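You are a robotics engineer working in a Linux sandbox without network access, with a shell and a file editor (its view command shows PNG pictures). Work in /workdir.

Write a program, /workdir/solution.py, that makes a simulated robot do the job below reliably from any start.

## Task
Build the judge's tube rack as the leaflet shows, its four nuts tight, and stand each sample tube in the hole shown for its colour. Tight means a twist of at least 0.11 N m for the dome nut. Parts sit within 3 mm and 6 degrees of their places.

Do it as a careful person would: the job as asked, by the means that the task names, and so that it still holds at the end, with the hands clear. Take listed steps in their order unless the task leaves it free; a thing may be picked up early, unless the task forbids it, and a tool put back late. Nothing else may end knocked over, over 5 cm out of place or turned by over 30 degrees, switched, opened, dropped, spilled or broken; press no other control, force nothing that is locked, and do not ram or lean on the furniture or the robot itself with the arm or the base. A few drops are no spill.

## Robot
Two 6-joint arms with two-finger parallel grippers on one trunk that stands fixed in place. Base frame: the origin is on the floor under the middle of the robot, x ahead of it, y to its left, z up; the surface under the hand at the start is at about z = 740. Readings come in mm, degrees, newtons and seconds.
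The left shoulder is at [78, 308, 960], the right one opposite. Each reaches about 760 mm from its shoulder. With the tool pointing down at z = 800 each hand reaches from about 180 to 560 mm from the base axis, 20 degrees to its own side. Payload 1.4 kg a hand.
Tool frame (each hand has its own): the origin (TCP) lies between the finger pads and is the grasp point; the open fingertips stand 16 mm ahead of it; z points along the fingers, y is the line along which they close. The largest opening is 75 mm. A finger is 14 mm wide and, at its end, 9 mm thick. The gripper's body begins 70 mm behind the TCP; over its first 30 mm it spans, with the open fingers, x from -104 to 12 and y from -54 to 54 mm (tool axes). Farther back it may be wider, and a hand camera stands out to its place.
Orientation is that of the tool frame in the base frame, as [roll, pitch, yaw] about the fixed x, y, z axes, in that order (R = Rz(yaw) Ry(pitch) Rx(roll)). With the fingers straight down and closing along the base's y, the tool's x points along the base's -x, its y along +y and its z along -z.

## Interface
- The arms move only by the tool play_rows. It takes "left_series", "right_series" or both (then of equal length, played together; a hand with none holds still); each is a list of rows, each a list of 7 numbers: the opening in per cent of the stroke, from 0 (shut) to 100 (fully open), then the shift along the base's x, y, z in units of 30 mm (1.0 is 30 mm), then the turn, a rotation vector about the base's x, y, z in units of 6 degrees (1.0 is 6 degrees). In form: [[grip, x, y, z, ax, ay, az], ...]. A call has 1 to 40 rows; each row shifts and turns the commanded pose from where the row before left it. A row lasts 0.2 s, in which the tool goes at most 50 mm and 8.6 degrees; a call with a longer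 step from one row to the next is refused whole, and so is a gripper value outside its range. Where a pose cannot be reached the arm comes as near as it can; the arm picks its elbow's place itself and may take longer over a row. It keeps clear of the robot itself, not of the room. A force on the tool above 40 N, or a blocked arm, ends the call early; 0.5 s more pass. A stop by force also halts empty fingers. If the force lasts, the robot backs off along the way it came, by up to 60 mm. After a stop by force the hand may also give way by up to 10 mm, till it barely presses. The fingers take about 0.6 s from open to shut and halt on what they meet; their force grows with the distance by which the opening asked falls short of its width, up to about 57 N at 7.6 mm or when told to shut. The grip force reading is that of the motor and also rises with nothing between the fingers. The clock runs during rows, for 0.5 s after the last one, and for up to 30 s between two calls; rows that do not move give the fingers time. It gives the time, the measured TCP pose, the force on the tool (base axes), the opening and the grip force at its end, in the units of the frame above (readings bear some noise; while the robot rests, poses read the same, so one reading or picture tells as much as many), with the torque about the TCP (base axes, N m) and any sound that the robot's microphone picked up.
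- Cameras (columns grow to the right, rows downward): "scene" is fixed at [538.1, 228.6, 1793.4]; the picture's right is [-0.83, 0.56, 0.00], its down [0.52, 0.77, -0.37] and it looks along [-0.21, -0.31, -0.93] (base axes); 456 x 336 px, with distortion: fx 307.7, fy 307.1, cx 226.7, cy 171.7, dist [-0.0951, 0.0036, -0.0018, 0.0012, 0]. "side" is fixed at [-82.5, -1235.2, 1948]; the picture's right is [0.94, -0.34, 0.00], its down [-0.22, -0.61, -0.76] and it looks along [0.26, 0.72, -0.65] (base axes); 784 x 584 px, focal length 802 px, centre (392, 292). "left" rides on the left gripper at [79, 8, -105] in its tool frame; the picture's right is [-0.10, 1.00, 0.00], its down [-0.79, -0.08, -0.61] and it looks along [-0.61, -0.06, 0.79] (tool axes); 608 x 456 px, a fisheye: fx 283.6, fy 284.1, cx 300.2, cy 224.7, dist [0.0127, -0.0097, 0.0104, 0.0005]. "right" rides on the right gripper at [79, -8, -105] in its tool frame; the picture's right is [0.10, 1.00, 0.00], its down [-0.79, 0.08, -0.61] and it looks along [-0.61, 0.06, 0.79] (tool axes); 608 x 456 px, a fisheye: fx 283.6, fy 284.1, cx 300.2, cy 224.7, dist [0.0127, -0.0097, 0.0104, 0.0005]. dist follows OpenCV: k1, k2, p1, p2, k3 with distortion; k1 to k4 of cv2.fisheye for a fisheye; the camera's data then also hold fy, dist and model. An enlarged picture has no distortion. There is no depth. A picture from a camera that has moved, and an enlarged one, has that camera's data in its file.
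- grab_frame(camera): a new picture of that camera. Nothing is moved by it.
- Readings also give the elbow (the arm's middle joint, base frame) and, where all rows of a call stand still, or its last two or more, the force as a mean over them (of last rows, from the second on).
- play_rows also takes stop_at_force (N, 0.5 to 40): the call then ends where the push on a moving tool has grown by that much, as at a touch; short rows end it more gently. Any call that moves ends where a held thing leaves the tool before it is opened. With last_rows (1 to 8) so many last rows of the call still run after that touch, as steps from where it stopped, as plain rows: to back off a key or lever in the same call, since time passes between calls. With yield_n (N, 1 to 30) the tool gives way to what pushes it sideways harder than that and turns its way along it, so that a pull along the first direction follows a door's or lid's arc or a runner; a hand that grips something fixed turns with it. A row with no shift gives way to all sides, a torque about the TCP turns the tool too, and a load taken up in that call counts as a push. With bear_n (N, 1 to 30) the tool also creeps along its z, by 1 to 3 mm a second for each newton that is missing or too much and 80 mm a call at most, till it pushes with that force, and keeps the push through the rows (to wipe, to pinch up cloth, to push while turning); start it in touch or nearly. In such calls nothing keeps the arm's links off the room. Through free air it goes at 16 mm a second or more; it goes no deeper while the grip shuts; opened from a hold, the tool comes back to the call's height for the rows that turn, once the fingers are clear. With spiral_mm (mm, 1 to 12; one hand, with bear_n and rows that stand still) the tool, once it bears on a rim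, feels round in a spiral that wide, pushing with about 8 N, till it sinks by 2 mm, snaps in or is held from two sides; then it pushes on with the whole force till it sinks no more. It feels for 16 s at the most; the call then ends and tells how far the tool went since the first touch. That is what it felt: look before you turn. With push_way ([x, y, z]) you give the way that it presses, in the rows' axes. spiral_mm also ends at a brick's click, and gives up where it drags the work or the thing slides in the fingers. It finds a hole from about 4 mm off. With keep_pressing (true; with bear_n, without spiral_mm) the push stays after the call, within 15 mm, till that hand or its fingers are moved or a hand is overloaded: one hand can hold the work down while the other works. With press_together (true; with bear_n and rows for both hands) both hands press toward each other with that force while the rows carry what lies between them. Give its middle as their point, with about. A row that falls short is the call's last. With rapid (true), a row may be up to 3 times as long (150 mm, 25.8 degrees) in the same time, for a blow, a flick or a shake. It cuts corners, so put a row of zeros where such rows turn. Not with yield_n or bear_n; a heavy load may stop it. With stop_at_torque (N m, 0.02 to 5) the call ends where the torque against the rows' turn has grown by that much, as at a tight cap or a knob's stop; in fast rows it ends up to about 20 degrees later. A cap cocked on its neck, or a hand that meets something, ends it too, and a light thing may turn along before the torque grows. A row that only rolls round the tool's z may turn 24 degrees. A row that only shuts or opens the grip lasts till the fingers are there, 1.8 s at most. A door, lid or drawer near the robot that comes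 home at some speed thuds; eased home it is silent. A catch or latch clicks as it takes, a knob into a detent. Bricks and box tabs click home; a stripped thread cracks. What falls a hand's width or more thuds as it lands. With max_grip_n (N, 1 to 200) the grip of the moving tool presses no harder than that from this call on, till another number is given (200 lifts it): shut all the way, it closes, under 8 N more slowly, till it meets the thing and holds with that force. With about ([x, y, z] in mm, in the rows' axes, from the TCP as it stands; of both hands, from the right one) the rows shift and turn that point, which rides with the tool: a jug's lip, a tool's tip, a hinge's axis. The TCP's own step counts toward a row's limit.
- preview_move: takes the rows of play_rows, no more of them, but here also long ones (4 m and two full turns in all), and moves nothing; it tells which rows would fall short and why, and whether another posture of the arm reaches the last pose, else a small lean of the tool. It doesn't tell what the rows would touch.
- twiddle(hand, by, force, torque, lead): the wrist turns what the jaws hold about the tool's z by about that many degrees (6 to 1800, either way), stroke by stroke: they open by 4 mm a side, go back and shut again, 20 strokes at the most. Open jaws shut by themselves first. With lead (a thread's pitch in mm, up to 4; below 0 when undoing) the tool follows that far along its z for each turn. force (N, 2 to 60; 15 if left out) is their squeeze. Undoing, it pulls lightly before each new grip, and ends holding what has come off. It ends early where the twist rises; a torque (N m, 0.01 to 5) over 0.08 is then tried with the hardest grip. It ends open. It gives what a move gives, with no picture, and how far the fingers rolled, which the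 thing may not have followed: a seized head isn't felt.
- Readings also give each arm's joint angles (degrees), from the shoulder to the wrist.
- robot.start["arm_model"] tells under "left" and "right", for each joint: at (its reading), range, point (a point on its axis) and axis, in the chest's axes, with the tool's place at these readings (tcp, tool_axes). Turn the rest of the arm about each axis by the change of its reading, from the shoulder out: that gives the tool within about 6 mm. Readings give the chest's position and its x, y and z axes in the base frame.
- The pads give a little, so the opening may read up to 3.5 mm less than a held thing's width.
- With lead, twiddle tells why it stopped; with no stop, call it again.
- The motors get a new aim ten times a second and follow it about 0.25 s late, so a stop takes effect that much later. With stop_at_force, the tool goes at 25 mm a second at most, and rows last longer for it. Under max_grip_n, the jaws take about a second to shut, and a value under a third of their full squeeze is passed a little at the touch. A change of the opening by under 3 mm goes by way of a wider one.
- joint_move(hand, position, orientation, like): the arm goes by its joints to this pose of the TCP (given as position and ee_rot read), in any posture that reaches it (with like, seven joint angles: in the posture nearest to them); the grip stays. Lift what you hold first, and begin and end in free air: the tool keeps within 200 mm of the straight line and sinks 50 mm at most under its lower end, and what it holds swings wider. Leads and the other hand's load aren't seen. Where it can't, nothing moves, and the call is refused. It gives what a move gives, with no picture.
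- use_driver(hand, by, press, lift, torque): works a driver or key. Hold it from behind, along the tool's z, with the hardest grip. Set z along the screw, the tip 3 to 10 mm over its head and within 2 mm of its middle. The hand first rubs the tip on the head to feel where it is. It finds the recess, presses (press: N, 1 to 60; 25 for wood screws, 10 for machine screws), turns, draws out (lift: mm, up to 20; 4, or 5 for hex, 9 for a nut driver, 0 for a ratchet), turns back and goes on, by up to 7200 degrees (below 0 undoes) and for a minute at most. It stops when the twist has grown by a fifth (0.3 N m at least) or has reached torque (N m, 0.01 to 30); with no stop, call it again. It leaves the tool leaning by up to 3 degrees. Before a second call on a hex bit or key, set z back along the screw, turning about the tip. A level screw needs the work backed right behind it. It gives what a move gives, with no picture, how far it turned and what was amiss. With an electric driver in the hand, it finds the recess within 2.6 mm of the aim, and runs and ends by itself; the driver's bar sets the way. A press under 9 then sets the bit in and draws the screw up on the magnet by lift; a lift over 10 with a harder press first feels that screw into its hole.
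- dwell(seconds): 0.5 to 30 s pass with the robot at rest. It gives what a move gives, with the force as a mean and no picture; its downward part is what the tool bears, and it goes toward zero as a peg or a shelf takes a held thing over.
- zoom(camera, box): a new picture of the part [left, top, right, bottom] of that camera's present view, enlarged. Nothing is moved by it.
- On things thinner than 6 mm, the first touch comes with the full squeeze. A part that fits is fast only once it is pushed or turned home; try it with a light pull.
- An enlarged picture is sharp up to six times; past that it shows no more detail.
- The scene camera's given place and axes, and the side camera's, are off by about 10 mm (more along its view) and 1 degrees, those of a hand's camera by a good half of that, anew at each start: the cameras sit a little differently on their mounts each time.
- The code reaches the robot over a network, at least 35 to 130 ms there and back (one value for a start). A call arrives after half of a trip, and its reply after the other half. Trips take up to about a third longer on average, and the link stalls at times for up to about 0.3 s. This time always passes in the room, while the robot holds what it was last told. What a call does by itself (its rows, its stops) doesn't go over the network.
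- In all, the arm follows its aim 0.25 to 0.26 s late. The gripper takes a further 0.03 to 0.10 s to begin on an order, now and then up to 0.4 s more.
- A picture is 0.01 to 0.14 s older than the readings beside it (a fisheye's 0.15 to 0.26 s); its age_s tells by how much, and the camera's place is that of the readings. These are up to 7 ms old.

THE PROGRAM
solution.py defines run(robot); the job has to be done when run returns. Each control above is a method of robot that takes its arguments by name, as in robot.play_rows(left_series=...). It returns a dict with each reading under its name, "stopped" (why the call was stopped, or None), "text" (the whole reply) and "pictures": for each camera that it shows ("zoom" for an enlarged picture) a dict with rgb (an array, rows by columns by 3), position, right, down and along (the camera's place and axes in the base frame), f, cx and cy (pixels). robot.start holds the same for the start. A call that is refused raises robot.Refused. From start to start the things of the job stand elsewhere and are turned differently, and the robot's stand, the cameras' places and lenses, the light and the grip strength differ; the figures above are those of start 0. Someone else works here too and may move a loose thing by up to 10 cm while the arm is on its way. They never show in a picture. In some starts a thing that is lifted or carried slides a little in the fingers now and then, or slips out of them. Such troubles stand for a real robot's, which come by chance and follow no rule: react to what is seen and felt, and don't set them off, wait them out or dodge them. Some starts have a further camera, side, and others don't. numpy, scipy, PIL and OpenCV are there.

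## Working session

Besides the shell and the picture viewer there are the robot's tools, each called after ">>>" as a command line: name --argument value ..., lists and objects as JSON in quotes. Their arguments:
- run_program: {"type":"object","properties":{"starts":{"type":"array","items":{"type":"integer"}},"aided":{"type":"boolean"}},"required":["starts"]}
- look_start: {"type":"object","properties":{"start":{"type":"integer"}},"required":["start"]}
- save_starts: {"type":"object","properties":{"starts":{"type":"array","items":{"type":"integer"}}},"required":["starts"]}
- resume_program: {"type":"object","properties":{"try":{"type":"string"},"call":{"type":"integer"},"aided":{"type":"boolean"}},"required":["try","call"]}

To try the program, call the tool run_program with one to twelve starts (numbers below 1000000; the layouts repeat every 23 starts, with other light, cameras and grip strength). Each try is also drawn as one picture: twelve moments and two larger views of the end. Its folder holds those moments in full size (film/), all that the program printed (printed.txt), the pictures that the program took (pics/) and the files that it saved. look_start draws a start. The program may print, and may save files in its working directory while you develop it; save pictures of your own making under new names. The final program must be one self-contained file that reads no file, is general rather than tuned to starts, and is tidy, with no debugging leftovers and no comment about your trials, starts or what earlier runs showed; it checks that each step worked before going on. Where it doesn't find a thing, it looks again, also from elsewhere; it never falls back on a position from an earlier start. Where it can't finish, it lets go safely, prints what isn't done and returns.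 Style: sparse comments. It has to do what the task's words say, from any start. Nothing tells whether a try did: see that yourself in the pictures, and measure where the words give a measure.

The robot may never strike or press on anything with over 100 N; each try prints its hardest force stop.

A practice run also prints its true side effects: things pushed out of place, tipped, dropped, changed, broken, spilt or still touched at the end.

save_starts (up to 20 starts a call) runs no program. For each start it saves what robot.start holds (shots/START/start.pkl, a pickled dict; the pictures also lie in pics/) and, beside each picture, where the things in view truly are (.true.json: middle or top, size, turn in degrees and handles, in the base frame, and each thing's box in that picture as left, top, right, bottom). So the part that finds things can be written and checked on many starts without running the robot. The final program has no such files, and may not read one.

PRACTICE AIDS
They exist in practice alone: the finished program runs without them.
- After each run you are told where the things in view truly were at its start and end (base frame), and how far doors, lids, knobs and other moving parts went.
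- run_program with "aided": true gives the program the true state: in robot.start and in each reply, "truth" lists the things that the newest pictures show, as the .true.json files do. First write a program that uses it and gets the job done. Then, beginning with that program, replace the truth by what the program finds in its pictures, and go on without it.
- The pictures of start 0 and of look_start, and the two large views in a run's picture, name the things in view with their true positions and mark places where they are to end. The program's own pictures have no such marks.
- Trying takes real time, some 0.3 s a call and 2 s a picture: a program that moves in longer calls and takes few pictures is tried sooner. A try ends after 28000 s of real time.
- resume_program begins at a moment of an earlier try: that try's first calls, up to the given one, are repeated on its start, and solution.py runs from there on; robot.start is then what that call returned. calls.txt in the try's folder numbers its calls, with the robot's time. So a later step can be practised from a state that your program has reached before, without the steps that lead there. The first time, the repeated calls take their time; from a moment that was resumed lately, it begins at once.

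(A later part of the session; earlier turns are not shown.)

```bash
cd /workdir; cat src/g_scene.py src/h_plan.py
```

```text
# ---------------------------------------------------------------- the scene

STEPS = [("short", RODS), ("plate", [EZ * 18]), ("long", RODS + EZ * 18), ("plate", [EZ * 60]),
         ("nut", RODS + EZ * 60), ("tube", HOLES)]


def crosses_slab(camera, points, z):
    """Whether the line of sight to each point meets a slab of the rack at that height, and whether before the point."""
    t = (z - camera[2]) / np.where(points[:, 2] == camera[2], 1e-6, points[:, 2] - camera[2])
    hit = camera + t[:, None] * (points - camera)
    return (abs(hit[:, 0]) < 75) & (abs(hit[:, 1]) < 30) & (t > 0), t < 1


def covers_place(pose, x, y, place):
    return np.all(abs(apply(inv(pose), place)[:2]) < (x, y))


class Rack(Thing):
    """The base, with the parts built onto it posed in its own axes."""

    def __init__(self, pose):
        super().__init__("base", pose)
        self.parts = []

    @property
    def decks(self):
        return [0.0] + [part.place[2] for part in self.parts if part.kind == "plate"]

    def empty(self, kind, seats):
        return [seat for seat in seats if not any(part.kind == kind and norm(part.place - seat) < 1 for part in self.parts)]

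    def open_seats(self):
        """The kind of part that comes next, and the places that still lack one, in the handiest order."""
        for kind, seats in STEPS:
            outward = 1 if kind == "nut" else -1
            seats = sorted(self.empty(kind, seats), key=lambda seat: abs(seat[0]) * 10 + outward * apply(self.pose, seat)[0])
            if seats:
                return kind, seats
        return None, []

    def bare_from(self, rod):
        return max([0] + [part.points[:, 2].max() for part in self.parts
                          if part.kind == "plate" or norm((part.place - rod)[:2]) < 1])

    def outline(self, camera):
        rows = [label_outline(camera)]
        rows += [side_edges(camera, rod, 2.45, self.bare_from(rod) + 2, ROD_TIP - 2, 0, 5) for rod in RODS
                 if self.bare_from(rod) < ROD_TIP - 6]
        rows += [side_edges(camera, part.place, 6, 2, 36, 0, 6) for part in self.parts if part.kind == "long"]
        rows = np.vstack(rows)
        for z in self.decks[1:]:
            rows = rows[~np.all(crosses_slab(camera, rows[:, :3], z), 0)]
        for deck in self.decks:
            rim = moved_outline(lambda eye: slab_outline(eye, 4 if deck else 8), frame(EZ * deck))(camera)
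            rim = rim[(rim[:, 1] > -28) | (abs(rim[:, 0]) > 42) | (deck > 0)]
            for z in set(self.decks) - {deck}:
                rim = rim[~crosses_slab(camera, rim[:, :3], z)[0]]
            rows = np.vstack([rows, rim])
        return rows

    def raise_on(self, relief, without, spared):
        """Draws the rack into a relief, but for some of its parts and the rod at a spared place."""
        relief.block(corners(self.pose, 74, 29), BASE_TOP + self.decks[-1])
        relief.block(apply(self.pose, grid((-30, 30), (-43, -29), (0,))), BASE_TOP - 2)
        for rod in RODS:
            if spared is None or norm((rod - spared)[:2]) > 1:
                relief.post(apply(self.pose, rod), 2.5, BASE_TOP + ROD_TIP)
        for part in self.parts:
            if part not in without:
                relief.block(apply(self.pose, part.points), BASE_TOP + part.points[:, 2].max())


class Scene:
    """What is known of the table."""

    def __init__(self):
        self.board = self.leaflet = self.rack = self.colours = self.table = None
        self.stand, self.block, self.loose, self.leads, self.blanks = [], [], [], [], []

    def wanted(self, kind):
        return COUNTS[kind] - sum(part.kind == kind for part in self.rack.parts)

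    def lacking(self, *kinds):
        """How many things of these kinds are neither on the rack nor known to lie about."""
        return sum(map(self.wanted, kinds)) - sum(thing.kind in kinds for thing in self.loose)

    def dismiss(self, thing):
        """Forgets a thing that a close look did not bear out."""
        thing.examined = False
        self.loose = [other for other in self.loose if other is not thing]
        self.blanks.append(thing.middle)

    def dismissed(self, thing):
        return any(norm((thing.middle - blank)[:2]) < 8 for blank in self.blanks)

    def ground(self, place):
        if covers_place(self.rack.pose, 74, 29, place):
            return BASE_TOP + self.rack.decks[-1]
        return BOARD_TOP if self.board and covers_place(self.board.pose, 75, 100, place) else TABLE

    def relief(self, *without, spared=None):
        relief = Relief()
        if self.board:
            relief.block(corners(self.board.pose, 75, 100), BOARD_TOP)
            for peg in PEGS:
                relief.post(apply(self.board.pose, peg), 1.5, BOARD_TOP + 11)
        if self.leaflet is not None:
            for depth in range(0, 140, 7):
                relief.block(apply(self.leaflet, grid((depth - 2, 200), (-218, 218), (0,))), TABLE + 10 + 2.2 * depth)
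        for points in self.stand + self.block + [thing.points for thing in self.loose if thing not in without]:
            relief.block(points, points[:, 2].max())
        if self.rack and self.rack not in without:
            self.rack.raise_on(relief, without, spared)
        return relief

    def covers(self):
        """The corners of what hides the table."""
        hiding = [thing.points for thing in self.loose + [self.rack] if thing.kind in ("base", "plate", "tube")]
        hiding += [apply(self.rack.pose, part.points) for part in self.rack.parts]
        hiding += [apply(self.rack.pose, grid((-32, 32), (-45, -29), (-11, -2)))]
        return hiding + [np.vstack(pieces) for pieces in (self.stand, self.block) if pieces]

    def note_stand(self, plates):
        if len(plates) == 2 and abs(norm(plates[0].place - plates[1].place) - 90) < 8:
            middle = frame((plates[0].place + plates[1].place) / 2, plates[0].pose[:3, :3])
            self.stand = [apply(middle, grid(x, y, z)) for x, y, z in (
                ((-55, -41), (-83, 83), (-18, -4)), ((41, 55), (-83, 83), (-18, -4)), ((-41, 41), (-8, 8), (-18, -12)))]

    def note_block(self, tubes):
        if len(tubes) == 6:
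            middle, sides, angle = cv2.minAreaRect(np.float32([tube.place[:2] for tube in tubes]))
            if max(sides) < 115:
                x, y = np.array(sides) / 2 + 25
                self.block = [apply(flat((*middle, TABLE), angle * DEG), grid((-x, x), (-y, y), (0, 42)))]

    def take_in_slabs(self, pictures):
        """Finds the board, the base and the loose plates. Returns them."""
        view, count = mosaic(pictures, level(750))
        allowed = table_top(view) & (count > 1)
        self.board = find_board(view) or self.board
        slabs = find_slabs(view, allowed)
        if self.rack:
            self.find_rack(pictures, slabs, allowed)
        else:
            self.rack = next((Rack(slab.pose) for slab in slabs if slab.kind == "base"), None)
            if not self.rack:
                return []
            self.rack.examined = True
        plates = [slab for slab in slabs if slab.kind == "plate" and norm(slab.place - self.rack.place) > 50]
        plates = plates[:self.wanted("plate")]
        for plate in plates:
            heights = [frame((*plate.place[:2], z), plate.pose[:3, :3]) for z in (PLATE_TOP, self.ground(plate.place) + 4)]
            plate.pose = best_of(vote(best_views(pictures, plate.place, 6), pose, slab_outline, 8) for pose in heights)[1]
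        self.loose = plates + [thing for thing in self.loose if thing.kind in SMALL and thing.examined]
        return [mark for mark in (self.board, self.rack) if mark] + plates

    def find_rack(self, pictures, slabs, allowed):
        """Finds the rack again. With parts on it, it is taken not to have turned round."""
        rack, poses = self.rack, [slab.pose for slab in slabs if slab.kind == "base"]
        if rack.parts:
            tops = find_slabs(mosaic(pictures, level(BASE_TOP + rack.decks[-1] - 1))[0], allowed)
            poses = [flat((*top.place[:2], BASE_TOP), yaw_of(rack.pose) + wrap(yaw_of(top.pose) - yaw_of(rack.pose), np.pi))
                     for top in tops]
        poses = [pose @ flat((0, 0, 0), a * DEG) for pose in poses for a in (-2, 0, 2)] + [rack.pose]
        score, pose = best_of(vote(best_views(pictures, pose[:3, 3], 5), pose, rack.outline, 6) for pose in poses)
        rack.examined = score > 0.4
        if rack.examined:
            rack.pose = pose

    def take_in_rest(self, pictures):
        view = mosaic(pictures, level(TABLE + 1))[0]
        if not self.colours:
            self.leaflet = find_leaflet(view)
            if self.leaflet is None:
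                return
        self.table = table_top(view) & ~region(apply(self.leaflet, grid((-6, 300), (-220, 220), (0,))))
        known = [thing for thing in self.loose if thing.kind in SMALL]
        self.loose = [thing for thing in self.loose if thing.kind == "plate"]
        self.note_stand(self.loose)
        self.take_in_tubes(pictures)
        if not self.colours_agree():
            self.colours = read_map(pictures, self.leaflet) or self.colours
        self.leads = []
        if self.lacking(*SMALL):
            self.take_in_parts(pictures, known)

    def take_in_tubes(self, pictures):
        placed = [apply(self.rack.pose, part.place) for part in self.rack.parts if part.kind == "tube"]
        tubes = [tube for tube in find_tubes(pictures, self.leaflet) if tube.score > (0.45 if self.dismissed(tube) else 0.1)
                 and all(norm(tube.place - place) > 17 for place in placed)][:self.wanted("tube")]
        self.note_block(tubes)
        self.loose += tubes

    def colours_agree(self):
        """Whether the tubes that stand about are those that the leaflet shows for the empty holes."""
        empty = self.rack.empty("tube", HOLES)
        return self.colours and sorted(map(self.colour_for, empty)) == sorted(t.colour for t in self.loose if t.kind == "tube")

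    def colour_for(self, hole):
        return self.colours[norm(HOLES - hole, axis=1).argmin()]

    def take_in_parts(self, pictures, known):
        """Finds spacers and nuts. Those that are not clearly seen, nor known from a close look, are kept as leads."""
        rack, views = self.rack, covered(pictures, self.covers())
        table = self.table & ~region(corners(rack.pose, 76, 31))
        if self.board:
            board, pegs = self.board.pose, [region(corners(self.board.pose @ frame(peg), 6, 6)) for peg in PEGS]
            parts = find_parts(views, TABLE, table & ~region(corners(board, 75, 100)))
            parts += find_parts(views, BOARD_TOP, region(corners(board, 73, 98)) & ~np.any(pegs, 0))
        else:
            parts = find_parts(views, TABLE, table)
        if rack.parts:
            rods = [region(corners(rack.pose @ frame(rod), 6, 6)) for rod in RODS]
            parts += find_parts(pictures, BASE_TOP + rack.decks[-1], region(corners(rack.pose, 71, 26)) & ~np.any(rods, 0), True)
        for part in parts:
            part.score -= 0.25 * (not self.on_table(part.place[None], 25)[0]) + 0.2 * self.dismissed(part)
        found = [thing for thing in known if any(norm((thing.middle - part.place)[:2]) < 12 for part in parts)]
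        for part in sorted(parts, key=lambda part: -part.score):
            if all(norm((other.points - part.place)[:, :2], axis=1).min() > 8.5 for other in found):
                found.append(part)
        count = self.lacking(*SMALL)
        self.loose += [part for part in found[:count] if part.examined or part.score > 0.68]
        self.leads = [part for part in found[:count + 6] if part not in self.loose]

    def on_table(self, points, margin):
        inside = cv2.distanceTransform(np.uint8(np.pad(self.table, 1)), cv2.DIST_L2, 3)[1:-1, 1:-1] * CELL
        return map_values(inside, points) > margin


# ---------------------------------------------------------------- choosing grasps

HALF_TURN = flat((0, 0, 0), np.pi)


class Hold:
    """A way of gripping a thing: the tool's pose in the thing's axes, and the thing's width between the fingers.

    A rough hold only serves to bring the thing nearer and to set it down as it was.
    """

    def __init__(self, point, axes, width, cost, force=25, pad=11, gaps=(18, 10), rough=False):
        self.tool = frame(point, axes) @ frame((0, 0, -pad))
        self.width, self.cost, self.force, self.gaps, self.rough = width, cost, force, gaps, rough

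    def poses(self, thing):
        """The poses in which the thing may be taken to be."""
        stretched = thing.kind == "nut" and not thing.lying and self.tool[2, 2] > -0.6
        return alike(Thing("short", thing.pose) if stretched else thing)


def pad_height(lean, pad=11):
    """How far the middle of the pads is above the fingers' lowest corner."""
    return (16 - pad) * np.cos(lean * DEG) + 6.7 * abs(np.sin(lean * DEG))


def base_holds():
    """By a rod, with the fingers closing toward the weight."""
    return [Hold(rod + EZ * 50, facing(np.arctan2(rod[1], rod[0]) + (side + skew) * DEG, lean * DEG), 5,
                 abs(skew) / 15 + abs(lean - 30) / 40, 60, 6, (24,))
            for rod in RODS for side in (90, -90) for skew in (0, -20, 20, -40, 40) for lean in (10, 30, 45)]


def plate_holds(depth):
    """Across its width, or by two of its large holes."""
    edges = [Hold((x, 0, pad_height(lean) - depth), facing(0, lean * DEG), 58, abs(lean) / 50 + abs(x) / 60, 40, gaps=(15,))
             for x in (0, -20) for lean in (-15, 0, 15, 30, 45)]
    return edges + [Hold((a + b) / 2, facing(90 * DEG, lean * DEG), 14, 2.5 + abs(lean - 40) / 30, 40,
                         16 + (6.7 * np.sin(lean * DEG) - min(depth, 6)) / np.cos(lean * DEG), (13,))
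                    for a, b in zip(HOLES[2::2], HOLES[::2]) for lean in (20, 35, 45, 52)]


def standing_holds(kind):
    """From above, and leaning ever farther out. At the end of its reach the hand rolls, to lift its camera off the table."""
    width, low = 2 * SIZES[kind][1], {"short": 3, "long": 24, "nut": 1.5, "tube": 99}[kind]
    options = [(lean, low, 11) for lean in (0, 12, 25, 36, 46, 54, -15, -28)]
    options += {"short": [(57, 6.5, 13)], "nut": [(56.5, 5, 13)], "long": [(61.5, 24, 13), (64, 29, 14)], "tube": [(62, 99, 11)]}[kind]
    found = [Hold(EZ * (low + pad_height(lean, pad)), facing(0, lean * DEG), width, (lean / 45) ** 2 + pad - 11, pad=pad)
             for lean, low, pad in options]
    for (lean, roll), side in itertools.product(((58, 20), (60, 27), (61.5, 32), (63, 36), (64.3, 40), (66.5, 45)), (1, -1)):
        axes = facing(0, lean * DEG, side * roll * DEG)
        height = 0.3 + 18 * (kind == "long") - ((hand_points(width + 8) - EZ * 13.5) @ axes[2]).min()
        found += [Hold(EZ * height, axes, width, roll / 4, pad=13.5, gaps=(8,), rough=True)] * (kind != "tube")
    return found


def lying_holds(kind):
    """Slanting along the part, so that it can be stood up, or else from its side or its ends."""
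    (length, radius), along = SIZES[kind], {"short": 8, "long": 29, "nut": 6, "tube": 102}[kind]
< truncated lines 291-316 >
...rctan2(thing.pose[2, 1], thing.pose[2, 0])
        ends = [np.eye(4), frame(EZ * SIZES[thing.kind][0], turn(EX * np.pi))][:1 + (thing.kind in ("short", "long"))]
        return [thing.pose @ flat((0, 0, 0), spin + half) @ end for half in (0, np.pi) for end in ends]
    spins = [a + off for a in range(0, 360, 60) for off in (-12, 0, 12)] if thing.kind == "nut" else range(0, 360, 10)
    return [thing.pose @ flat((0, 0, 0), a * DEG) for a in spins]


class Stance:
    """A thing's pose with a hand on it, what that costs, and how far above its seat the hand has to stop."""

    def __init__(self, cost=np.inf, pose=None, opening=None, drop=0):
        self.cost, self.pose, self.opening, self.drop = cost, pose, opening, drop


def posture_cost(hand, M, spare=0.5):
    q, short = hand.model.guess(M)
    room = joint_room(q) / DEG
    if short > -spare or room < 1:
        return np.inf, q
    shunned = sum(cost for other, cost in hand.shunned if abs(other - q).max() < 14 * DEG)
    return (max(0, 22 - room) / 14) ** 2 + max(0, 1 + short / 25) + 0.2 * norm(q[4:]) + shunned, q


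def best_stance(hand, tool, poses, relief, openings, drops=(0,), limit=np.inf, spare=0.5, rise=75):
    """The cheapest of a thing's poses for a hand whose tool has a given pose in the thing's axes.

    The arm must have reach to spare there, and as far above as it has to rise.
    """
    best = Stance(limit)
    postures = [(*posture_cost(hand, pose @ tool, spare), pose) for pose in poses]
    for cost, q, pose in sorted(postures, key=lambda posture: posture[0]):
        for drop, (k, opening) in itertools.product(drops, enumerate(openings)):
            extra = cost + drop / 25 + 0.8 * k
            if extra >= best.cost:
                continue
            margin = clearance(hand, q, relief, opening, tool=shifted(pose @ tool, EZ * drop), close=True)
            total = extra + {14: 0, 6: 0.3, 2: 1.2, 0: 3, -1: np.inf}[margin]
            if total < best.cost and posture_cost(hand, shifted(pose @ tool, EZ * rise), spare)[0] < 50:
                best = Stance(total, pose, opening, drop)
    return best if best.pose is not None else Stance()


class Goal:
    """Where a thing is to go: its pose, in the rack's axes if it goes there."""
    DROPS = {"short": (0, 15, 30, 45), "long": (0, 15), "tube": (1, 6, 12)}

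    def __init__(self, scene, thing, pose, on_rack=False):
        self.scene, self.kind, self.local, self.on_rack = scene, thing.kind, pose, on_rack
        self.drops = self.DROPS.get(self.kind, (0,)) if on_rack else (0, 2, 4, 6)
        self.relief = scene.relief(thing, spared=pose[:3, 3] if on_rack else None)

    @property
    def pose(self):
        return self.scene.rack.pose @ self.local if self.on_rack else self.local

    @property
    def entry(self):
        """How far above its seat the thing meets the rods or its hole."""
        return {"plate": ROD_TIP + 4, "tube": 60}.get(self.kind, ROD_TIP) - self.local[2, 3]

    def stance(self, hand, tool, width, lying=False, limit=np.inf):
        if lying:
            side = flat((0, 0, 0), np.pi) @ frame((SIZES[self.kind][0] / 2, 0, SIZES[self.kind][1]), turn(-EY * 90 * DEG))
            poses = [self.pose @ flat((0, 0, 0), a * DEG) @ side for a in range(0, 360, 15)]
        else:
            poses = alike(Thing("short" if self.kind == "nut" else self.kind, self.pose))
        lean = -np.arcsin(np.clip(tool[2, 0], -1, 1)) / DEG * (self.on_rack and self.kind in SMALL)
        if lean > 38:
            return Stance()
        slant = max(0, lean - 29, -lean - 35) / 6
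        stance = best_stance(hand, tool, poses, self.relief, [width + (20 if self.kind == "base" else 7)], self.drops,
                             limit - slant, *((10, self.entry + 22) if self.on_rack else (6, 60)))
        stance.cost += slant
        return stance


class Plan:
    def __init__(self, cost=np.inf, thing=None, hand=None, hold=None, pick=None, goal=None, end=None):
        self.cost, self.thing, self.hand, self.hold, self.pick, self.goal, self.end = cost, thing, hand, hold, pick, goal, end


def pickings(hands, thing, relief):
    """The ways of picking a thing up, the cheapest first."""
    found = []
    for hold, hand in itertools.product(holds(thing), hands):
        if norm((thing.middle - hand.root)[:2]) < 800:
            pick = best_stance(hand, hold.tool, hold.poses(thing), relief, [hold.width + gap for gap in hold.gaps])
            if pick.pose is not None:
                found.append(Plan(hold.cost + 0.3 * hand.parked + pick.cost, thing, hand, hold, pick))
    return sorted(found, key=lambda plan: plan.cost)


def plan_move(picks, goal, limit=np.inf):
    """The best of some ways of picking a thing up, to take it to its goal in one move."""
    best = Plan(limit)
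    for plan in picks:
        if plan.cost < best.cost and not (plan.hold.rough and goal.on_rack):
            end = goal.stance(plan.hand, plan.hold.tool, plan.hold.width, plan.hold.rough and plan.thing.lying, best.cost - plan.cost)
            if end.pose is not None:
                best = Plan(plan.cost + end.cost, plan.thing, plan.hand, plan.hold, plan.pick, goal, end)
    return best if best.hand else Plan()


@contextlib.contextmanager
def supposing(thing, pose):
    real, thing.pose = thing.pose, pose
    yield
    thing.pose = real


def spans(hands, points):
    """How far points are from each arm's shoulder, seen from above."""
    return np.array([norm((points - hand.root)[..., :2], axis=-1) for hand in hands])


def spaced(poses, count, distance):
    """The first of some poses on the table that differ from each other."""
    chosen = []
    while len(poses) and len(chosen) < count:
        chosen.append(poses[0])
        poses = poses[norm(poses[:, :2, 3] - poses[0, :2, 3], axis=1) + 100 * norm(poses[:, :2, 0] - poses[0, :2, 0], axis=1) > distance]
    return chosen


def free_spots(scene, hands, thing):
    """Poses in which a thing could be set down on the table within easy reach, the best first."""
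    spots, relief = grid(np.arange(250, 680, 15), np.arange(-450, 451, 15), (TABLE,)), scene.relief(thing)
    if thing.kind == "plate":
        poses = np.array([flat(spot + EZ * 4, a * DEG) for spot in spots[::2] for a in range(0, 180, 30)])
        room = relief.room(poses[:, None, :3, 3] + SLAB[::6, :3] @ poses[:, :3, :3].transpose(0, 2, 1)).min(1)
    else:
        poses = np.array([frame(spot) for spot in spots])
        room = relief.room(spots)
    places = poses[:, :3, 3]
    far = spans(hands, places)
    cost = np.maximum(75 - room, 0) / 15 + np.maximum(far.max(0) - 430, 0) / 60 + np.maximum(far.min(0) - 440, 0) / 30 \
        + np.maximum(320 - places[:, 0], 0) / 50
    usable = (room > (65 if thing.kind == "tube" else 24)) & scene.on_table(places, 100 if thing.kind == "plate" else 50)
    return spaced(poses[usable][cost[usable].argsort()], 30, 60)


def site_costs(hands, relief, poses):
    """How awkward it would be to build the rack in each of some poses, and how much room it would have."""
    def placed(points):
        return poses[:, None, :3, 3] + points @ poses[:, :3, :3].transpose(0, 2, 1)
    rods = placed(RODS)
    far = spans(hands, rods)
    room = relief.room(placed(np.vstack([box_points((-74, -29, 0), (74, 29, 1), 20), grid((-30, 0, 30), (-43,), (0,))]))).min(1)
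    tall = (relief.height(rods, 60) > TABLE + 80).mean(1)
    return (np.maximum(far.min(0).max(1) - 435, 0) / 14) ** 2 + np.maximum(far.max(0).mean(1) - 520, 0) / 45 + 2 * tall \
        + np.maximum(290 - rods[..., 0].min(1), 0) / 35 + np.maximum(50 - room, 0) / 25 + 0.7 * poses[:, 0, 0] ** 2, room


def plan_site(scene, hands):
    """A move of the base to where the hands can work on it much better, if there is one."""
    rack, relief = scene.rack, scene.relief(scene.rack)
    plates = [(plate, pickings(hands, plate, scene.relief(plate))) for plate in scene.loose if plate.kind == "plate"]

    def plates_cost(pose):
        with supposing(rack, pose):
            return sum(min(plan_move(picks, Goal(scene, plate, frame(EZ * 18), True)).cost, 9) for plate, picks in plates) / 2

    poses = np.array([flat(place, a * DEG) for place in grid(np.arange(250, 500, 12), np.arange(-400, 401, 15), (BASE_TOP,))
                      for a in range(0, 360, 15)])
    costs, room = np.hstack([site_costs(hands, relief, some) for some in np.array_split(poses, 20)])
    best = Plan(site_costs(hands, relief, rack.pose[None])[0][0] + plates_cost(rack.pose) - 1.5)
    usable = (room > 18) & scene.on_table(poses[:, :3, 3], 80) & (costs < best.cost)
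    picks = pickings(hands, rack, relief)
    for pose in spaced(poses[usable][costs[usable].argsort()], 60, 50):
        cost = site_costs(hands, relief, pose[None])[0][0] + apart(pose, rack.pose)[1] / 2
        plan = plan_move(picks, Goal(scene, rack, pose), best.cost - cost)
        plan.cost += cost + (plates_cost(pose) if plan.hand else 0)
        best = plan if plan.cost < best.cost else best
    return best


def plan_detour(scene, hands, thing, picks, goal=None):
    """A move of a thing to a free spot, from where it is easier to take to its goal."""
    best = Plan()
    for rank, spot in enumerate(free_spots(scene, hands, thing)):
        plan = plan_move(picks, Goal(scene, thing, spot), best.cost - rank / 3)
        if plan.hand and goal:
            with supposing(thing, plan.end.pose):
                plan.cost += min(plan_move(pickings(hands, thing, scene.relief(thing)), goal).cost, 30)
        plan.cost += rank / 3
        best = plan if plan.cost < best.cost else best
        if best.cost < picks[0].cost + 3 + rank / 2:
            break
    return best


def plan_part(scene, hands, pairs):
    """The best move toward getting one of some things onto its seat: straight there, or to a handier place first."""
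    picks = {thing: pickings(hands, thing, scene.relief(thing)) for thing in dict(pairs)}
    best = Plan()
    for rank, (thing, seat) in enumerate(pairs):
        if best.cost < 5 and not np.array_equal(seat, pairs[rank - 1][1]):
            break
        plan = plan_move(picks[thing], Goal(scene, thing, frame(seat), True), best.cost)
        best = plan if plan.hand else best
    for thing, seat in dict(pairs[::-1]).items():
        if picks[thing] and picks[thing][0].cost + 4 < best.cost and (thing.kind != "tube" or thing.lying):
            plan = plan_detour(scene, hands, thing, picks[thing], Goal(scene, thing, frame(seat), True))
            plan.cost += 2.5
            best = plan if plan.cost < best.cost else best
    return best if best.hand else plan_clearing(scene, hands, [thing for thing in picks if not picks[thing]])


def plan_clearing(scene, hands, things):
    """A move that takes a small part out of the way of one of some things."""
    for thing in things:
        others = sorted((other for other in scene.loose if other.kind in SMALL and other is not thing),
                        key=lambda other: norm(other.place - thing.place))
        for count, other in enumerate(others[:5], 1):
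            cleared = copy.copy(scene)
            cleared.loose = [kept for kept in scene.loose if kept not in others[:count]]
            picks = pickings(hands, thing, cleared.relief(thing)) and pickings(hands, other, scene.relief(other))
            if picks:
                return plan_detour(scene, hands, other, picks)
    return Plan()


def plan_view(scene, hands, point):
    """A hand and a pose from which its camera sees a point from near by."""
    relief, options = scene.relief(), []
    for hand, heading, lean, height in itertools.product(hands, range(0, 360, 20), (0, 20, 40, 55), (75, 110, 150)):
        M = frame(point + EZ * height, facing(heading * DEG, lean * DEG)) @ frame((0, 0, -lean / 2))
        cost, q = posture_cost(hand, M)
        options.append((cost + lean / 40 + height / 40 + 0.3 * hand.parked, hand, M, q))
    for cost, hand, M, q in sorted(options, key=lambda option: option[0]):
        sight = np.linspace(point + EZ * 12, apply(M, hand.model.mount[:3, 3]), 30)[4:]
        if cost < np.inf and clearance(hand, q, relief, 50, tool=M) == MARGINS[0] and relief.headroom(sight, 2) > 0:
            return hand, M
    raise Lost("a place cannot be seen from near by")


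def plan_lookout(hand, M, slab, relief, opening, load=None):
    """A pose near a given one, and turned like it, from which the camera has a good view of a slab."""
    lens = copy.copy(hand.lens)
    lens.tool, lens.opening, lens.pose = M, opening, M @ hand.model.mount
    mask_hand(lens, load)
    options = []
    for offset in grid(range(-90, 91, 30), range(-90, 91, 30), (0, 35, 70)):
        pose = shifted(slab.pose, -offset)
        shown = lens.shows(lens.project(apply(pose, seen_from(lens, pose, slab.outline)[:, :3])))
        steepness = unit(lens.pose[:3, 3] - pose[:3, 3])[2]
        options.append((min(shown.mean(), 0.85) + min(steepness, 0.55) - norm(offset) / 700, shifted(M, offset)))
    for _, lookout in sorted(options, key=lambda option: -option[0]):
        cost, q = posture_cost(hand, lookout, 3)
        if cost < 8 and clearance(hand, q, relief, opening, load, lookout) == MARGINS[0]:
            return lookout
    return M


def plan_touch(scene, hand):
    """A pose in which the fingertips rest on a bare spot of the table."""
    relief = scene.relief()
    spots = grid(np.arange(300, 540, 20), np.arange(-100, 420, 20) * hand.side, (TABLE,))
    spots = spots[(relief.room(spots) > 35) & scene.on_table(spots, 50)]
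    for spot in sorted(spots, key=lambda spot: norm(spot[:2] - (420, 150 * hand.side))):
        M = frame(spot + EZ * 16, facing(np.arctan2(*(spot - hand.root)[1::-1])))
        cost, q = posture_cost(hand, M)
        if cost < 2 and clearance(hand, q, relief, 20, tool=shifted(M, EZ), close=True) == MARGINS[0]:
            return M
    return None


NUT_GAP = 24


def nut_grip(foot, heading, height):
    """The tool over a nut's seat, with the fingertips at a height above it."""
    return frame(foot + EZ * (16 + height), facing(heading))


def plan_strokes(scene, hands, nut):
    """The hand that can best turn a nut, and the first and last heading of its swing."""
    foot = apply(scene.rack.pose, nut.place)
    relief, best = scene.relief(nut, spared=nut.place), (-np.inf, None, 0, 0)
    for hand in hands:
        ahead, run = np.arctan2(*(foot - hand.root)[1::-1]), []
        for heading in ahead + np.arange(110, -111, -10) * DEG:
            M = nut_grip(foot, heading, 0.5)
            cost, q = posture_cost(hand, M)
            free = cost < 3.5 and clearance(hand, q, relief, NUT_GAP, tool=M, close=True) >= 0
            run = (run + [(heading, cost)])[-19:] if free else []
            worth = len(run) - 4 * np.mean([cost for _, cost in run] or [0])
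            if len(run) > 6 and worth > best[0]:
                best = (worth, hand, run[0][0], run[-1][0])
    return best[1:]
```

```bash
cd /workdir; cat src/c_hand.py src/d_room.py; cat dev/t_lib.py; cat dev/t_plan.py
```

```text
# ---------------------------------------------------------------- moving one arm

STROKE = 75.0


class Trouble(Exception):
    """A step did not work as planned."""


class Lost(Trouble):
    """A thing is not where it was thought to be."""


def between(A, B, t):
    return frame(A[:3, 3] + (B[:3, 3] - A[:3, 3]) * t, turn(turn_vector(B[:3, :3] @ A[:3, :3].T) * t) @ A[:3, :3])


def apart(A, B):
    return norm(A[:3, 3] - B[:3, 3]), norm(turn_vector(A[:3, :3].T @ B[:3, :3]))


def eased(count):
    """Shares of a way, for rows that set off and arrive gently."""
    steps = np.minimum(1, np.minimum(np.arange(1, count + 3) / 2, np.arange(count + 2, 0, -1) / 3))
    return np.cumsum(steps) / steps.sum()


class Hand:
    def __init__(self, robot, name):
        self.robot, self.name = robot, name
        self.side = 1 if name == "left" else -1
        self.root = np.array([60.0, 300 * self.side, 960])
        mount = frame((79.2, 7.7 * self.side, -104.7), turn(EZ * (90 + 5.6 * self.side) * DEG) @ turn(-EX * 37.75 * DEG))
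        self.model = ArmModel(self.root, mount)
        self.slack = np.zeros(6)
        self.grip = STROKE
        self.read(robot.start)
        self.aim = self.reading
        self.lens, self.shunned = None, []
        self.parked = self.grounded = False

    def read(self, reply):
        def value(key):
            return np.array(reply[f"{self.name}_{key}"], float)
        self.reply = reply
        self.reading = frame(value("position"), Rotation.from_euler("xyz", value("ee_rot"), degrees=True).as_matrix())
        self.q = joints_for(self.root, self.reading)[0]
        self.opening, self.force = float(value("opening")), value("contact_force")
        self.twist = value("moment")[2]

    @property
    def tool(self):
        return self.model.tool(self.q, self.slack)

    def joints(self, M):
        q = self.model.solve(M, self.slack)
        if q is None or joint_room(q) < 0:
            raise Trouble("a pose is out of reach")
        return q

    def as_read(self, q):
        return chain(self.root, q)[6]

    def rows(self, poses):
        return {self.name + "_series": [
            [float(v) for v in (100 * self.grip / STROKE, *(B[:3, 3] - A[:3, 3]) / 30,
                                *turn_vector(B[:3, :3] @ A[:3, :3].T) / (6 * DEG))]
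            for A, B in zip([self.aim] + poses, poses)]}

    def play(self, poses, still=0, **options):
        """Plays commanded poses, given as they would be read. Returns why the arm stopped, if it did."""
        poses = poses + [poses[-1] if poses else self.aim] * still
        for first in range(0, len(poses), 40):
            batch = poses[first:first + 40]
            self.read(self.robot.play_rows(**self.rows(batch), **options))
            for moved in np.diff([joints_for(self.root, M)[0] for M in [self.aim] + batch], axis=0):
                self.slack = np.clip(self.slack + moved / (0.25 * DEG), -1, 1)
            stopped = self.reply["stopped"] or ("out of reach" if "out of reach" in self.reply["text"] else None)
            self.aim = self.reading if stopped or options.keys() & {"bear_n", "yield_n"} else batch[-1]
            if stopped:
                return stopped
        return None

    def route(self, waypoints, pace):
        """Commanded poses that lead through joint angles."""
        corners = [joints_for(self.root, self.aim)[0]] + list(waypoints)
        poses = []
        for a, b in zip(corners, corners[1:]):
            trial = [self.as_read(a + (b - a) * t) for t in np.linspace(0, 1, 9)]
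            length, angle = 8 * np.max([apart(A, B) for A, B in zip(trial, trial[1:])], 0)
            if length > 0.5 or angle > 0.1 * DEG:
                count = int(max(length / pace, angle / min(8 * DEG, pace * 0.2 * DEG))) + 1
                poses += [self.as_read(a + (b - a) * t) for t in eased(count)]
        return poses

    def can_play(self, poses):
        sparse = poses[::-1][::len(poses) // 40 + 1][::-1]
        return not poses or "short" not in self.robot.preview_move(**self.rows(sparse))["text"]

    def swing(self, waypoints, pace=45.0, still=2):
        return self.play(self.route(waypoints, pace), still)

    def line(self, goal, pace, still, **options):
        length, angle = apart(self.aim, goal)
        count = int(max(length / pace, angle / min(8 * DEG, pace * 0.4 * DEG))) + 1
        shares = eased(count) if length > 6 else np.arange(1, count + 1) / count
        return self.play([between(self.aim, goal, t) for t in shares], still, **options)

    def glide(self, M, pace=25.0, still=1, **options):
        """Moves straight to a true pose."""
        return self.line(self.as_read(self.joints(M)), pace, still, **options)

    def onward(self, M, pace=10.0, still=1, **options):
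        """Moves straight to a true pose, keeping the lead that the command has over the arm."""
        goal = self.as_read(self.joints(M))
        ahead = frame(self.aim[:3, 3] + goal[:3, 3] - self.reading[:3, 3], goal[:3, :3] @ self.reading[:3, :3].T @ self.aim[:3, :3])
        return self.line(ahead, pace, still, **options)

    def trim(self, M, tolerance=0.5, tries=3):
        for _ in range(tries):
            length, angle = apart(self.tool, M)
            if length < tolerance and angle < 0.5 * DEG:
                break
            if self.onward(between(self.tool, M, 1 if length > 4 else 0.8)) or apart(self.aim, self.reading)[0] > 16:
                raise Trouble("something is in the hand's way")

    def touch(self, M):
        """Presses down lightly past a pose. Returns how far above it the fingers met something."""
        self.onward(shifted(M, -6 * EZ), 8, 3)
        held_up = self.tool[2, 3] - M[2, 3]
        return held_up + 0.12 * (held_up + 6)

    def fingers(self, opening, force=None, still=2):
        self.grip = float(np.clip(opening, 0, STROKE))
        return self.play([], still, **({} if force is None else {"max_grip_n": force}))

    def picture(self, data):
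        picture = Picture(data)
        picture.q, picture.causes = self.q, self.model.causes(self.q, self.slack)
        picture.hand, picture.opening = self, self.opening
        picture.tool = self.tool
        picture.pose = picture.tool @ self.model.mount
        return picture

    def look(self):
        picture = self.picture(self.robot.grab_frame(camera=self.name)["pictures"][self.name])
        self.lens = copy.copy(picture)
        return picture

    def zoom(self, point, radius):
        """An enlarged picture of what lies within a radius of a point."""
        self.lens.pose = self.tool @ self.model.mount
        size = int(np.clip(2 * radius * self.lens.scale(point), 100, 400))
        left, top = np.clip(np.round(self.lens.project(point) - size / 2), 0, self.lens.size - size)
        box = [int(v) for v in (left, top, left + size, top + size)]
        return self.picture(self.robot.zoom(camera=self.name, box=box)["pictures"]["zoom"])


# ---------------------------------------------------------------- room to move

def box_points(low, high, spacing):
    points = grid(*[np.linspace(a, b, int((b - a) / spacing) + 2) for a, b in zip(low, high)])
    return points[np.any((points == low) | (points == high), 1)]


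def finger_points():
    rows = []
    for z in np.r_[16:0:-2, 0:-20:-4, -20:-70:-5]:
        back = np.interp(z, (-56, -15, 0, 16), (-104, -58, -44, -6.5))
        front = np.interp(z, (-70, -36, 16), (12, 8.5, 7))
        thick = np.interp(z, (-62, 16), (29, 6))
        rows.append(box_points((back, 0, z), (front, thick, z), 3.5 if z > -20 else 7))
    return np.unique(np.vstack(rows), axis=0)


FINGER_POINTS = finger_points()
CAMERA_POINTS = apply(frame((90.5, 8, -127), turn(-EY * 37.75 * DEG)),
                      np.vstack([box_points((-11, -9, -11), (11, 9, 11), 5), box_points((-4, -7, 11), (10, 7, 22), 5)]))
BODY_POINTS = np.vstack([box_points((-104, -54, -100), (12, 54, -70), 9), box_points((-80, -38, -170), (-8, 38, -100), 14),
                         box_points((-10, -8, -140), (80, 14, -120), 8), CAMERA_POINTS])
WRIST_POINTS = box_points((-100, -36, -30), (40, 36, 110), 18)
FOREARM_POINTS = box_points((-95, -42, 0), (-20, 42, 280), 22)


def hand_points(opening):
    finger = FINGER_POINTS + (0, opening / 2, 0)
    return np.vstack([finger, finger * (1, -1, 1)])


def arm_points(hand, q, opening, load=None, tool=None):
    """Points on the fingers, and on the rest of hand and forearm with what the hand holds."""
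    frames = hand.model.frames(q, np.zeros((4, 6)))
    tool = frames[6] if tool is None else tool
    rest = [apply(tool, BODY_POINTS * (1, hand.side, 1)), apply(frames[3], WRIST_POINTS), apply(frames[2], FOREARM_POINTS)]
    if load is not None:
        rest.append(apply(tool, load))
    return apply(tool, hand_points(opening)), np.vstack(rest)


class Relief:
    """How high things stand over each spot of the table."""
    CELL, CORNER, SHAPE = 2.0, np.array([-120.0, -800.0]), (800, 600)

    def __init__(self):
        self.z = np.full(self.SHAPE, TABLE, np.float32)
        self.widened = {}
        self.block(grid((-100, 158), (-440, 440)), 900)

    def cells(self, points):
        return (np.asarray(points)[..., :2] - self.CORNER) / self.CELL

    def block(self, points, top):
        cover = np.zeros(self.SHAPE, np.uint8)
        cv2.fillConvexPoly(cover, cv2.convexHull(np.int32(np.round(self.cells(points) * 16))), 1, shift=4)
        np.maximum(self.z, np.float32(top), out=self.z, where=cover > 0)

    def post(self, centre, radius, top):
        self.block(circle_edge(np.r_[centre[:2], 0], radius, 16), top)

    def height(self, points, margin=0):
        if margin not in self.widened:
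            n = 2 * round(margin / self.CELL) + 1
            self.widened[margin] = cv2.dilate(self.z, cv2.getStructuringElement(cv2.MORPH_ELLIPSE, (n, n)))
        i = np.clip(np.round(self.cells(points)), 0, np.array(self.SHAPE[::-1]) - 1).astype(int)
        return self.widened[margin][i[..., 1], i[..., 0]]

    def room(self, points):
        """How far points are from all that stands on the table."""
        if "room" not in self.widened:
            self.widened["room"] = cv2.distanceTransform(np.uint8(self.z <= TABLE), cv2.DIST_L2, 5) * self.CELL
        return self.height(points, "room")

    def headroom(self, points, margin):
        return np.min(points[:, 2] - self.height(points, margin))


MARGINS = (14, 6, 2, 0)


def clearance(hand, q, relief, opening, load=None, tool=None, close=False):
    """The widest of the margins that the arm keeps to all around it, or -1. At close work they count sideways only."""
    fingers, rest = arm_points(hand, q, opening, load, tool)
    if q[2] > 130 * DEG:
        local = apply(inv(chain(hand.root, q)[1]), rest[:len(BODY_POINTS)])
        if np.hypot(local[:, 0], local[:, 1]).min() < 58:
            return -1
    for margin in MARGINS:
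        above = 0.8 * margin * (margin > 6 and not close)
        if relief.headroom(fingers, margin) > above and relief.headroom(rest, margin + 4 * (margin < 6)) > 3 - 2 * close + above:
            return margin
    return -1


def ways(hand, goal, relief, opening, load=None):
    """Yields lists of waypoints that lead clear to the goal's joint angles, the simplest first."""
    start, known = hand.q, {}
    ends = [(hand.as_read(q)[:3, 3], min(2, clearance(hand, q, relief, opening, load))) for q in (start, goal)]

    def free(a, b):
        key = (a.tobytes(), b.tobytes())
        if key not in known:
            count = int(abs(b - a) @ (500, 500, 400, 250, 200, 120) / 22) + 2
            known[key] = all(roomy(a + (b - a) * t) for t in sorted(np.linspace(0, 1, count), key=lambda t: abs(t - 0.5)))
        return known[key]

    def roomy(q):
        tip = hand.as_read(q)[:3, 3]
        needed = min([MARGINS[0]] + [margin for place, margin in ends if norm(tip - place) < 45])
        return joint_room(q) > 0 and clearance(hand, q, relief, opening, load) >= needed

    def lifted(q, angle):
        return q - np.array([0, 1, -0.3, 0, 0, 0]) * angle * DEG

    lifts = sorted(itertools.product((0, 6, 12, 20, 32), repeat=2), key=lambda pair: sum(pair) + max(pair))
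    tucked = np.array([0, -5, 105, 60, 0, 0]) * DEG
    for detour in (0, 1, 2):
        for first, last in lifts:
            a, b = lifted(start, first), lifted(goal, last)
            middle = [[], [(a + b) / 4 + np.r_[(a + b)[0] / 4, tucked[1:] / 2]],
                      [np.r_[a[0], tucked[1:]], np.r_[b[0], tucked[1:]]]][detour]
            path = [start, a] + middle + [b, goal]
            if all(free(p, q) for p, q in zip(path, path[1:])):
                yield path[1:]


def travel(hand, M, relief, load=None, pace=45.0):
    """Takes the hand through free air to a true pose. Returns why the arm stopped, if it did."""
    for path in itertools.islice(ways(hand, hand.joints(M), relief, max(hand.grip, hand.opening), load), 6):
        poses = hand.route(path, pace)
        if hand.can_play(poses):
            stopped = hand.play(poses, 2)
            if load is None and apart(hand.aim, hand.reading)[0] > 6:
                hand.aim = hand.reading
            return stopped
    raise Trouble("there is no clear way")
import sys; sys.path.insert(0,'/workdir/dev')
exec(open('/workdir/dev/S.py').read()); exec(open('/workdir/dev/x_common.py').read())
from mont import mont
def shot(run,n):
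    d=pickle.load(open(f'/workdir/runs/{run}/shots/{n}.pkl','rb')); d['rgb']=cv2.imdecode(d['rgb'],1); return fat(d)
class U(pickle.Unpickler):
    def persistent_load(s,k): return None if k=='robot' else globals()[k[6:]]
def job_at(run,k): return U(open(f'/workdir/runs/{run}/c{k}.pkl','rb')).load()
def show(ims,cols,scale=1): mont(ims,cols,'/workdir/dev/v.png',scale)
from T import *
import sys
def scene(n):
    sc,scaled=pickle.load(open(f'scene{n}.pkl','rb')); hands=fake_hands()
    for h,s in zip(hands,scaled): h.model.set(s)
    return sc,hands
def lean(M): return np.degrees(np.arccos(-M[2,2]))
def simulate(n,sc,hands):
    t0=time.time(); job=Job(FakeRobot(0)); job.scene=sc; job.hands=hands
    out='%d (%.0f,%.0f) c%.1f'%(n,*sc.rack.place[:2],site_costs(hands,sc.relief(sc.rack),sc.rack.pose[None])[0][0])
    p=plan_site(sc,hands)
    if p.hand: sc.rack.pose=p.goal.pose; out+=' -> (%.0f,%.0f,%.0f) %s c%.1f'%(*sc.rack.place[:2],yaw_of(sc.rack.pose)/DEG,p.hand.name[0],p.cost)
    out+=' t%.0f'%(time.time()-t0); last=None
    while sc.rack.open_seats()[1]:
        kind,seats=sc.rack.open_seats()
        if kind!=last: out+=' '+kind+':'; last=kind
        pairs=job.wanted_pairs()
        if not pairs: out+=' -'; sc.rack.parts.append(Thing(kind,frame(seats[0]))); continue
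        p=plan_part(sc,hands,pairs)
        if not p.hand:
            t=pairs[0][0]; out+=' X(%.0f,%.0f)'%tuple(t.place[:2]); sc.loose.remove(t); sc.rack.parts.append(Thing(kind,frame(seats[0]))); continue
        out+=' %s%.0f/%.0f'%(p.hand.name[0],lean(p.hold.tool),p.cost)
        if p.goal.on_rack:
            sc.loose.remove(p.thing); part=Thing(kind,p.goal.local); sc.rack.parts.append(part)
            if kind=='nut':
                h,a,b=plan_strokes(sc,hands,part); out+='[%s%.0f]'%(h.name[0] if h else 'X',(a-b)/DEG)
        else: out+='>'; p.thing.pose=p.end.pose; k=out.count(">")
        if out.count(">")>9: break
    print(out,'t%.0f'%(time.time()-t0),flush=True)
if __name__=='__main__':
  for n in map(int,sys.argv[1:]): simulate(n,*scene(n))
```

```bash
cd /workdir; sed -n 58,92p src/h_plan.py | cut -c1-170; grep -h "no hand can turn" -B3 runs/035_start*/log.txt | cut -c1-160 | head -50
```

```text
def lying_holds(kind):
    """Slanting along the part, so that it can be stood up, or else from its side or its ends."""
    (length, radius), along = SIZES[kind], {"short": 8, "long": 29, "nut": 6, "tube": 102}[kind]
    found = [Hold((-np.sign(lean) * (1 + pad_height(90 - abs(lean)) - radius), 0, along), facing(0, lean * DEG), 2 * radius, 1)
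             for lean in (-50, -42, -35, 53, 60)]
    for lean, ends in itertools.product((0, 25, 42, 54), (0, 1)[:1 + (kind != "tube")]):
        for heading in (90, -90) if ends else (0, 180):
            axes = turn(EY * 90 * DEG) @ facing(heading * DEG, lean * DEG)
            found.append(Hold((1 + pad_height(lean) - radius, 0, length / 2 if ends else min(along, 0.65 * length)), axes,
                              length if ends else 2 * radius, 2 + ends + (lean / 45) ** 2, rough=True))
    return found


def holds(thing):
    if thing.kind == "base":
        return base_holds()
    if thing.kind == "plate":
        return plate_holds(7 if thing.place[2] > TABLE + 14 else 3.8)
    return lying_holds(thing.kind) if thing.lying else standing_holds(thing.kind)


def alike(thing):
    """The poses that look the same as a thing's own."""
    if thing.kind == "base":
        return [thing.pose]
    if thing.kind == "plate":
        return [thing.pose, thing.pose @ HALF_TURN]
    if thing.lying:
        spin = np.arctan2(thing.pose[2, 1], thing.pose[2, 0])
        ends = [np.eye(4), frame(EZ * SIZES[thing.kind][0], turn(EX * np.pi))][:1 + (thing.kind in ("short", "long"))]
        return [thing.pose @ flat((0, 0, 0), spin + half) @ end for half in (0, np.pi) for end in ends]
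    spins = [a + off for a in range(0, 360, 60) for off in (-12, 0, 12)] if thing.kind == "nut" else range(0, 360, 10)
    return [thing.pose @ flat((0, 0, 0), a * DEG) for a in spins]

  772  fit078 thread_on.examine_seat pic93 0.88 [ 1.6  0.3  2.9  0.7 -1.2 20.4] 
  772 CHECKPOINT c18 time 772.1 cpu 133
  772 STEP 18 calls 486 parts 11 wall 1444
  772 TROUBLE Trouble no hand can turn a nut @ work>advance>screw_down
  774    r glide.line [296.4 -92.6 878.9] lag [ 0.   0.4 -1.7] F [-0.  0. -1.] M 0.04 -0.01 0.01 yaw -135 op 21.2 
  774 CHECKPOINT c19 time 774.2 cpu 134
  774 STEP 19 calls 487 parts 11 wall 1446
  774 TROUBLE Trouble no hand can turn a nut @ work>advance>screw_down
  776    r glide.line [296.6 -92.5 897.4] lag [ 0.3 -0.1 -1.5] F [ 1.  1. -2.] M 0.0 -0.02 0.0 yaw -135 op 21.2 
  776 CHECKPOINT c20 time 775.9 cpu 134
  776 STEP 20 calls 488 parts 11 wall 1448
  776 TROUBLE Trouble no hand can turn a nut @ work>advance>screw_down
  778    r glide.line [296.6 -92.4 916.5] lag [-0.1  0.2 -1. ] F [ 0. -0. -2.] M 0.01 0.0 0.02 yaw -135 op 21.2 
  778 CHECKPOINT c21 time 777.5 cpu 134
  778 STEP 21 calls 489 parts 11 wall 1450
  778 TROUBLE Trouble no hand can turn a nut @ work>advance>screw_down
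  779    r glide.line [296.9 -92.  934.6] lag [ 0.4  0.2 -1.8] F [ 1. -0. -1.] M 0.04 0.0 -0.02 yaw -135 op 21.2 
  779 CHECKPOINT c22 time 779.3 cpu 135
  779 STEP 22 calls 490 parts 11 wall 1452
  779 TROUBLE Trouble no hand can turn a nut @ work>advance>screw_down
  781    r glide.line [297.3 -92.2 952.5] lag [ 0.4 -0.2 -2.2] F [ 1.  0. -1.] M 0.04 -0.02 0.02 yaw -135 op 21.2 
  781 CHECKPOINT c23 time 781.0 cpu 135
  781 STEP 23 calls 491 parts 11 wall 1454
  781 TROUBLE Trouble no hand can turn a nut @ work>advance>screw_down
  783    r glide.line [297.4 -91.9 970.7] lag [ 0.3  0.2 -1.8] F [-0. -0. -2.] M 0.02 -0.01 -0.02 yaw -135 op 21.2 
  783 CHECKPOINT c24 time 782.7 cpu 135
  783 STEP 24 calls 492 parts 11 wall 1456
  783 TROUBLE Trouble no hand can turn a nut @ work>advance>screw_down
  784    r glide.line [297.6 -91.6 990.4] lag [ 0.4  0.  -0.4] F [-1. -1. -1.] M 0.02 -0.03 0.0 yaw -135 op 21.2 
  784 CHECKPOINT c25 time 784.4 cpu 136
  784 STEP 25 calls 493 parts 11 wall 1458
  784 TROUBLE Trouble no hand can turn a nut @ work>advance>screw_down
  786    r glide.line [ 297.7  -92.1 1009.7] lag [ 0.2 -0.5 -0.7] F [-2. -2. -2.] M 0.0 -0.02 -0.01 yaw -135 op 21.2 
  786 CHECKPOINT c26 time 786.1 cpu 136
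  786 STEP 26 calls 494 parts 11 wall 1460
  786 TROUBLE Trouble no hand can turn a nut @ work>advance>screw_down
  788    r glide.line [ 298.1  -91.9 1029.5] lag [ 0.4  0.2 -0.6] F [-3. -2. -4.] M 0.03 -0.03 -0.01 yaw -135 op 21.2 
  788 CHECKPOINT c27 time 787.7 cpu 136
  788 STEP 27 calls 495 parts 11 wall 1461
  788 TROUBLE Trouble no hand can turn a nut @ work>advance>screw_down
--
 1308  fit104 thread_on.examine_seat pic170 0.86 [-0.4 -0.7  3.7 -1.2  1.  42.6] 
 1308 CHECKPOINT c27 time 1308.2 cpu 225
 1308 STEP 27 calls 750 parts 12 wall 2817
 1308 TROUBLE Trouble no hand can turn a nut @ work>advance>screw_down
 1310    l glide.line [348.3  -8.5 881.5] lag [ 1.4  1.  -1.3] F [-1.  0. -1.] M -0.02 0.01 0.04 yaw 102 op 22.0 
 1310 CHECKPOINT c28 time 1310.1 cpu 225
 1310 STEP 28 calls 751 parts 12 wall 2819
 1310 TROUBLE Trouble no hand can turn a nut @ work>advance>screw_down
 1312    l glide.line [348.9  -8.3 901. ] lag [ 1.1  0.6 -0.6] F [ 0. -0. -1.] M -0.01 0.01 0.01 yaw 102 op 22.0 
```

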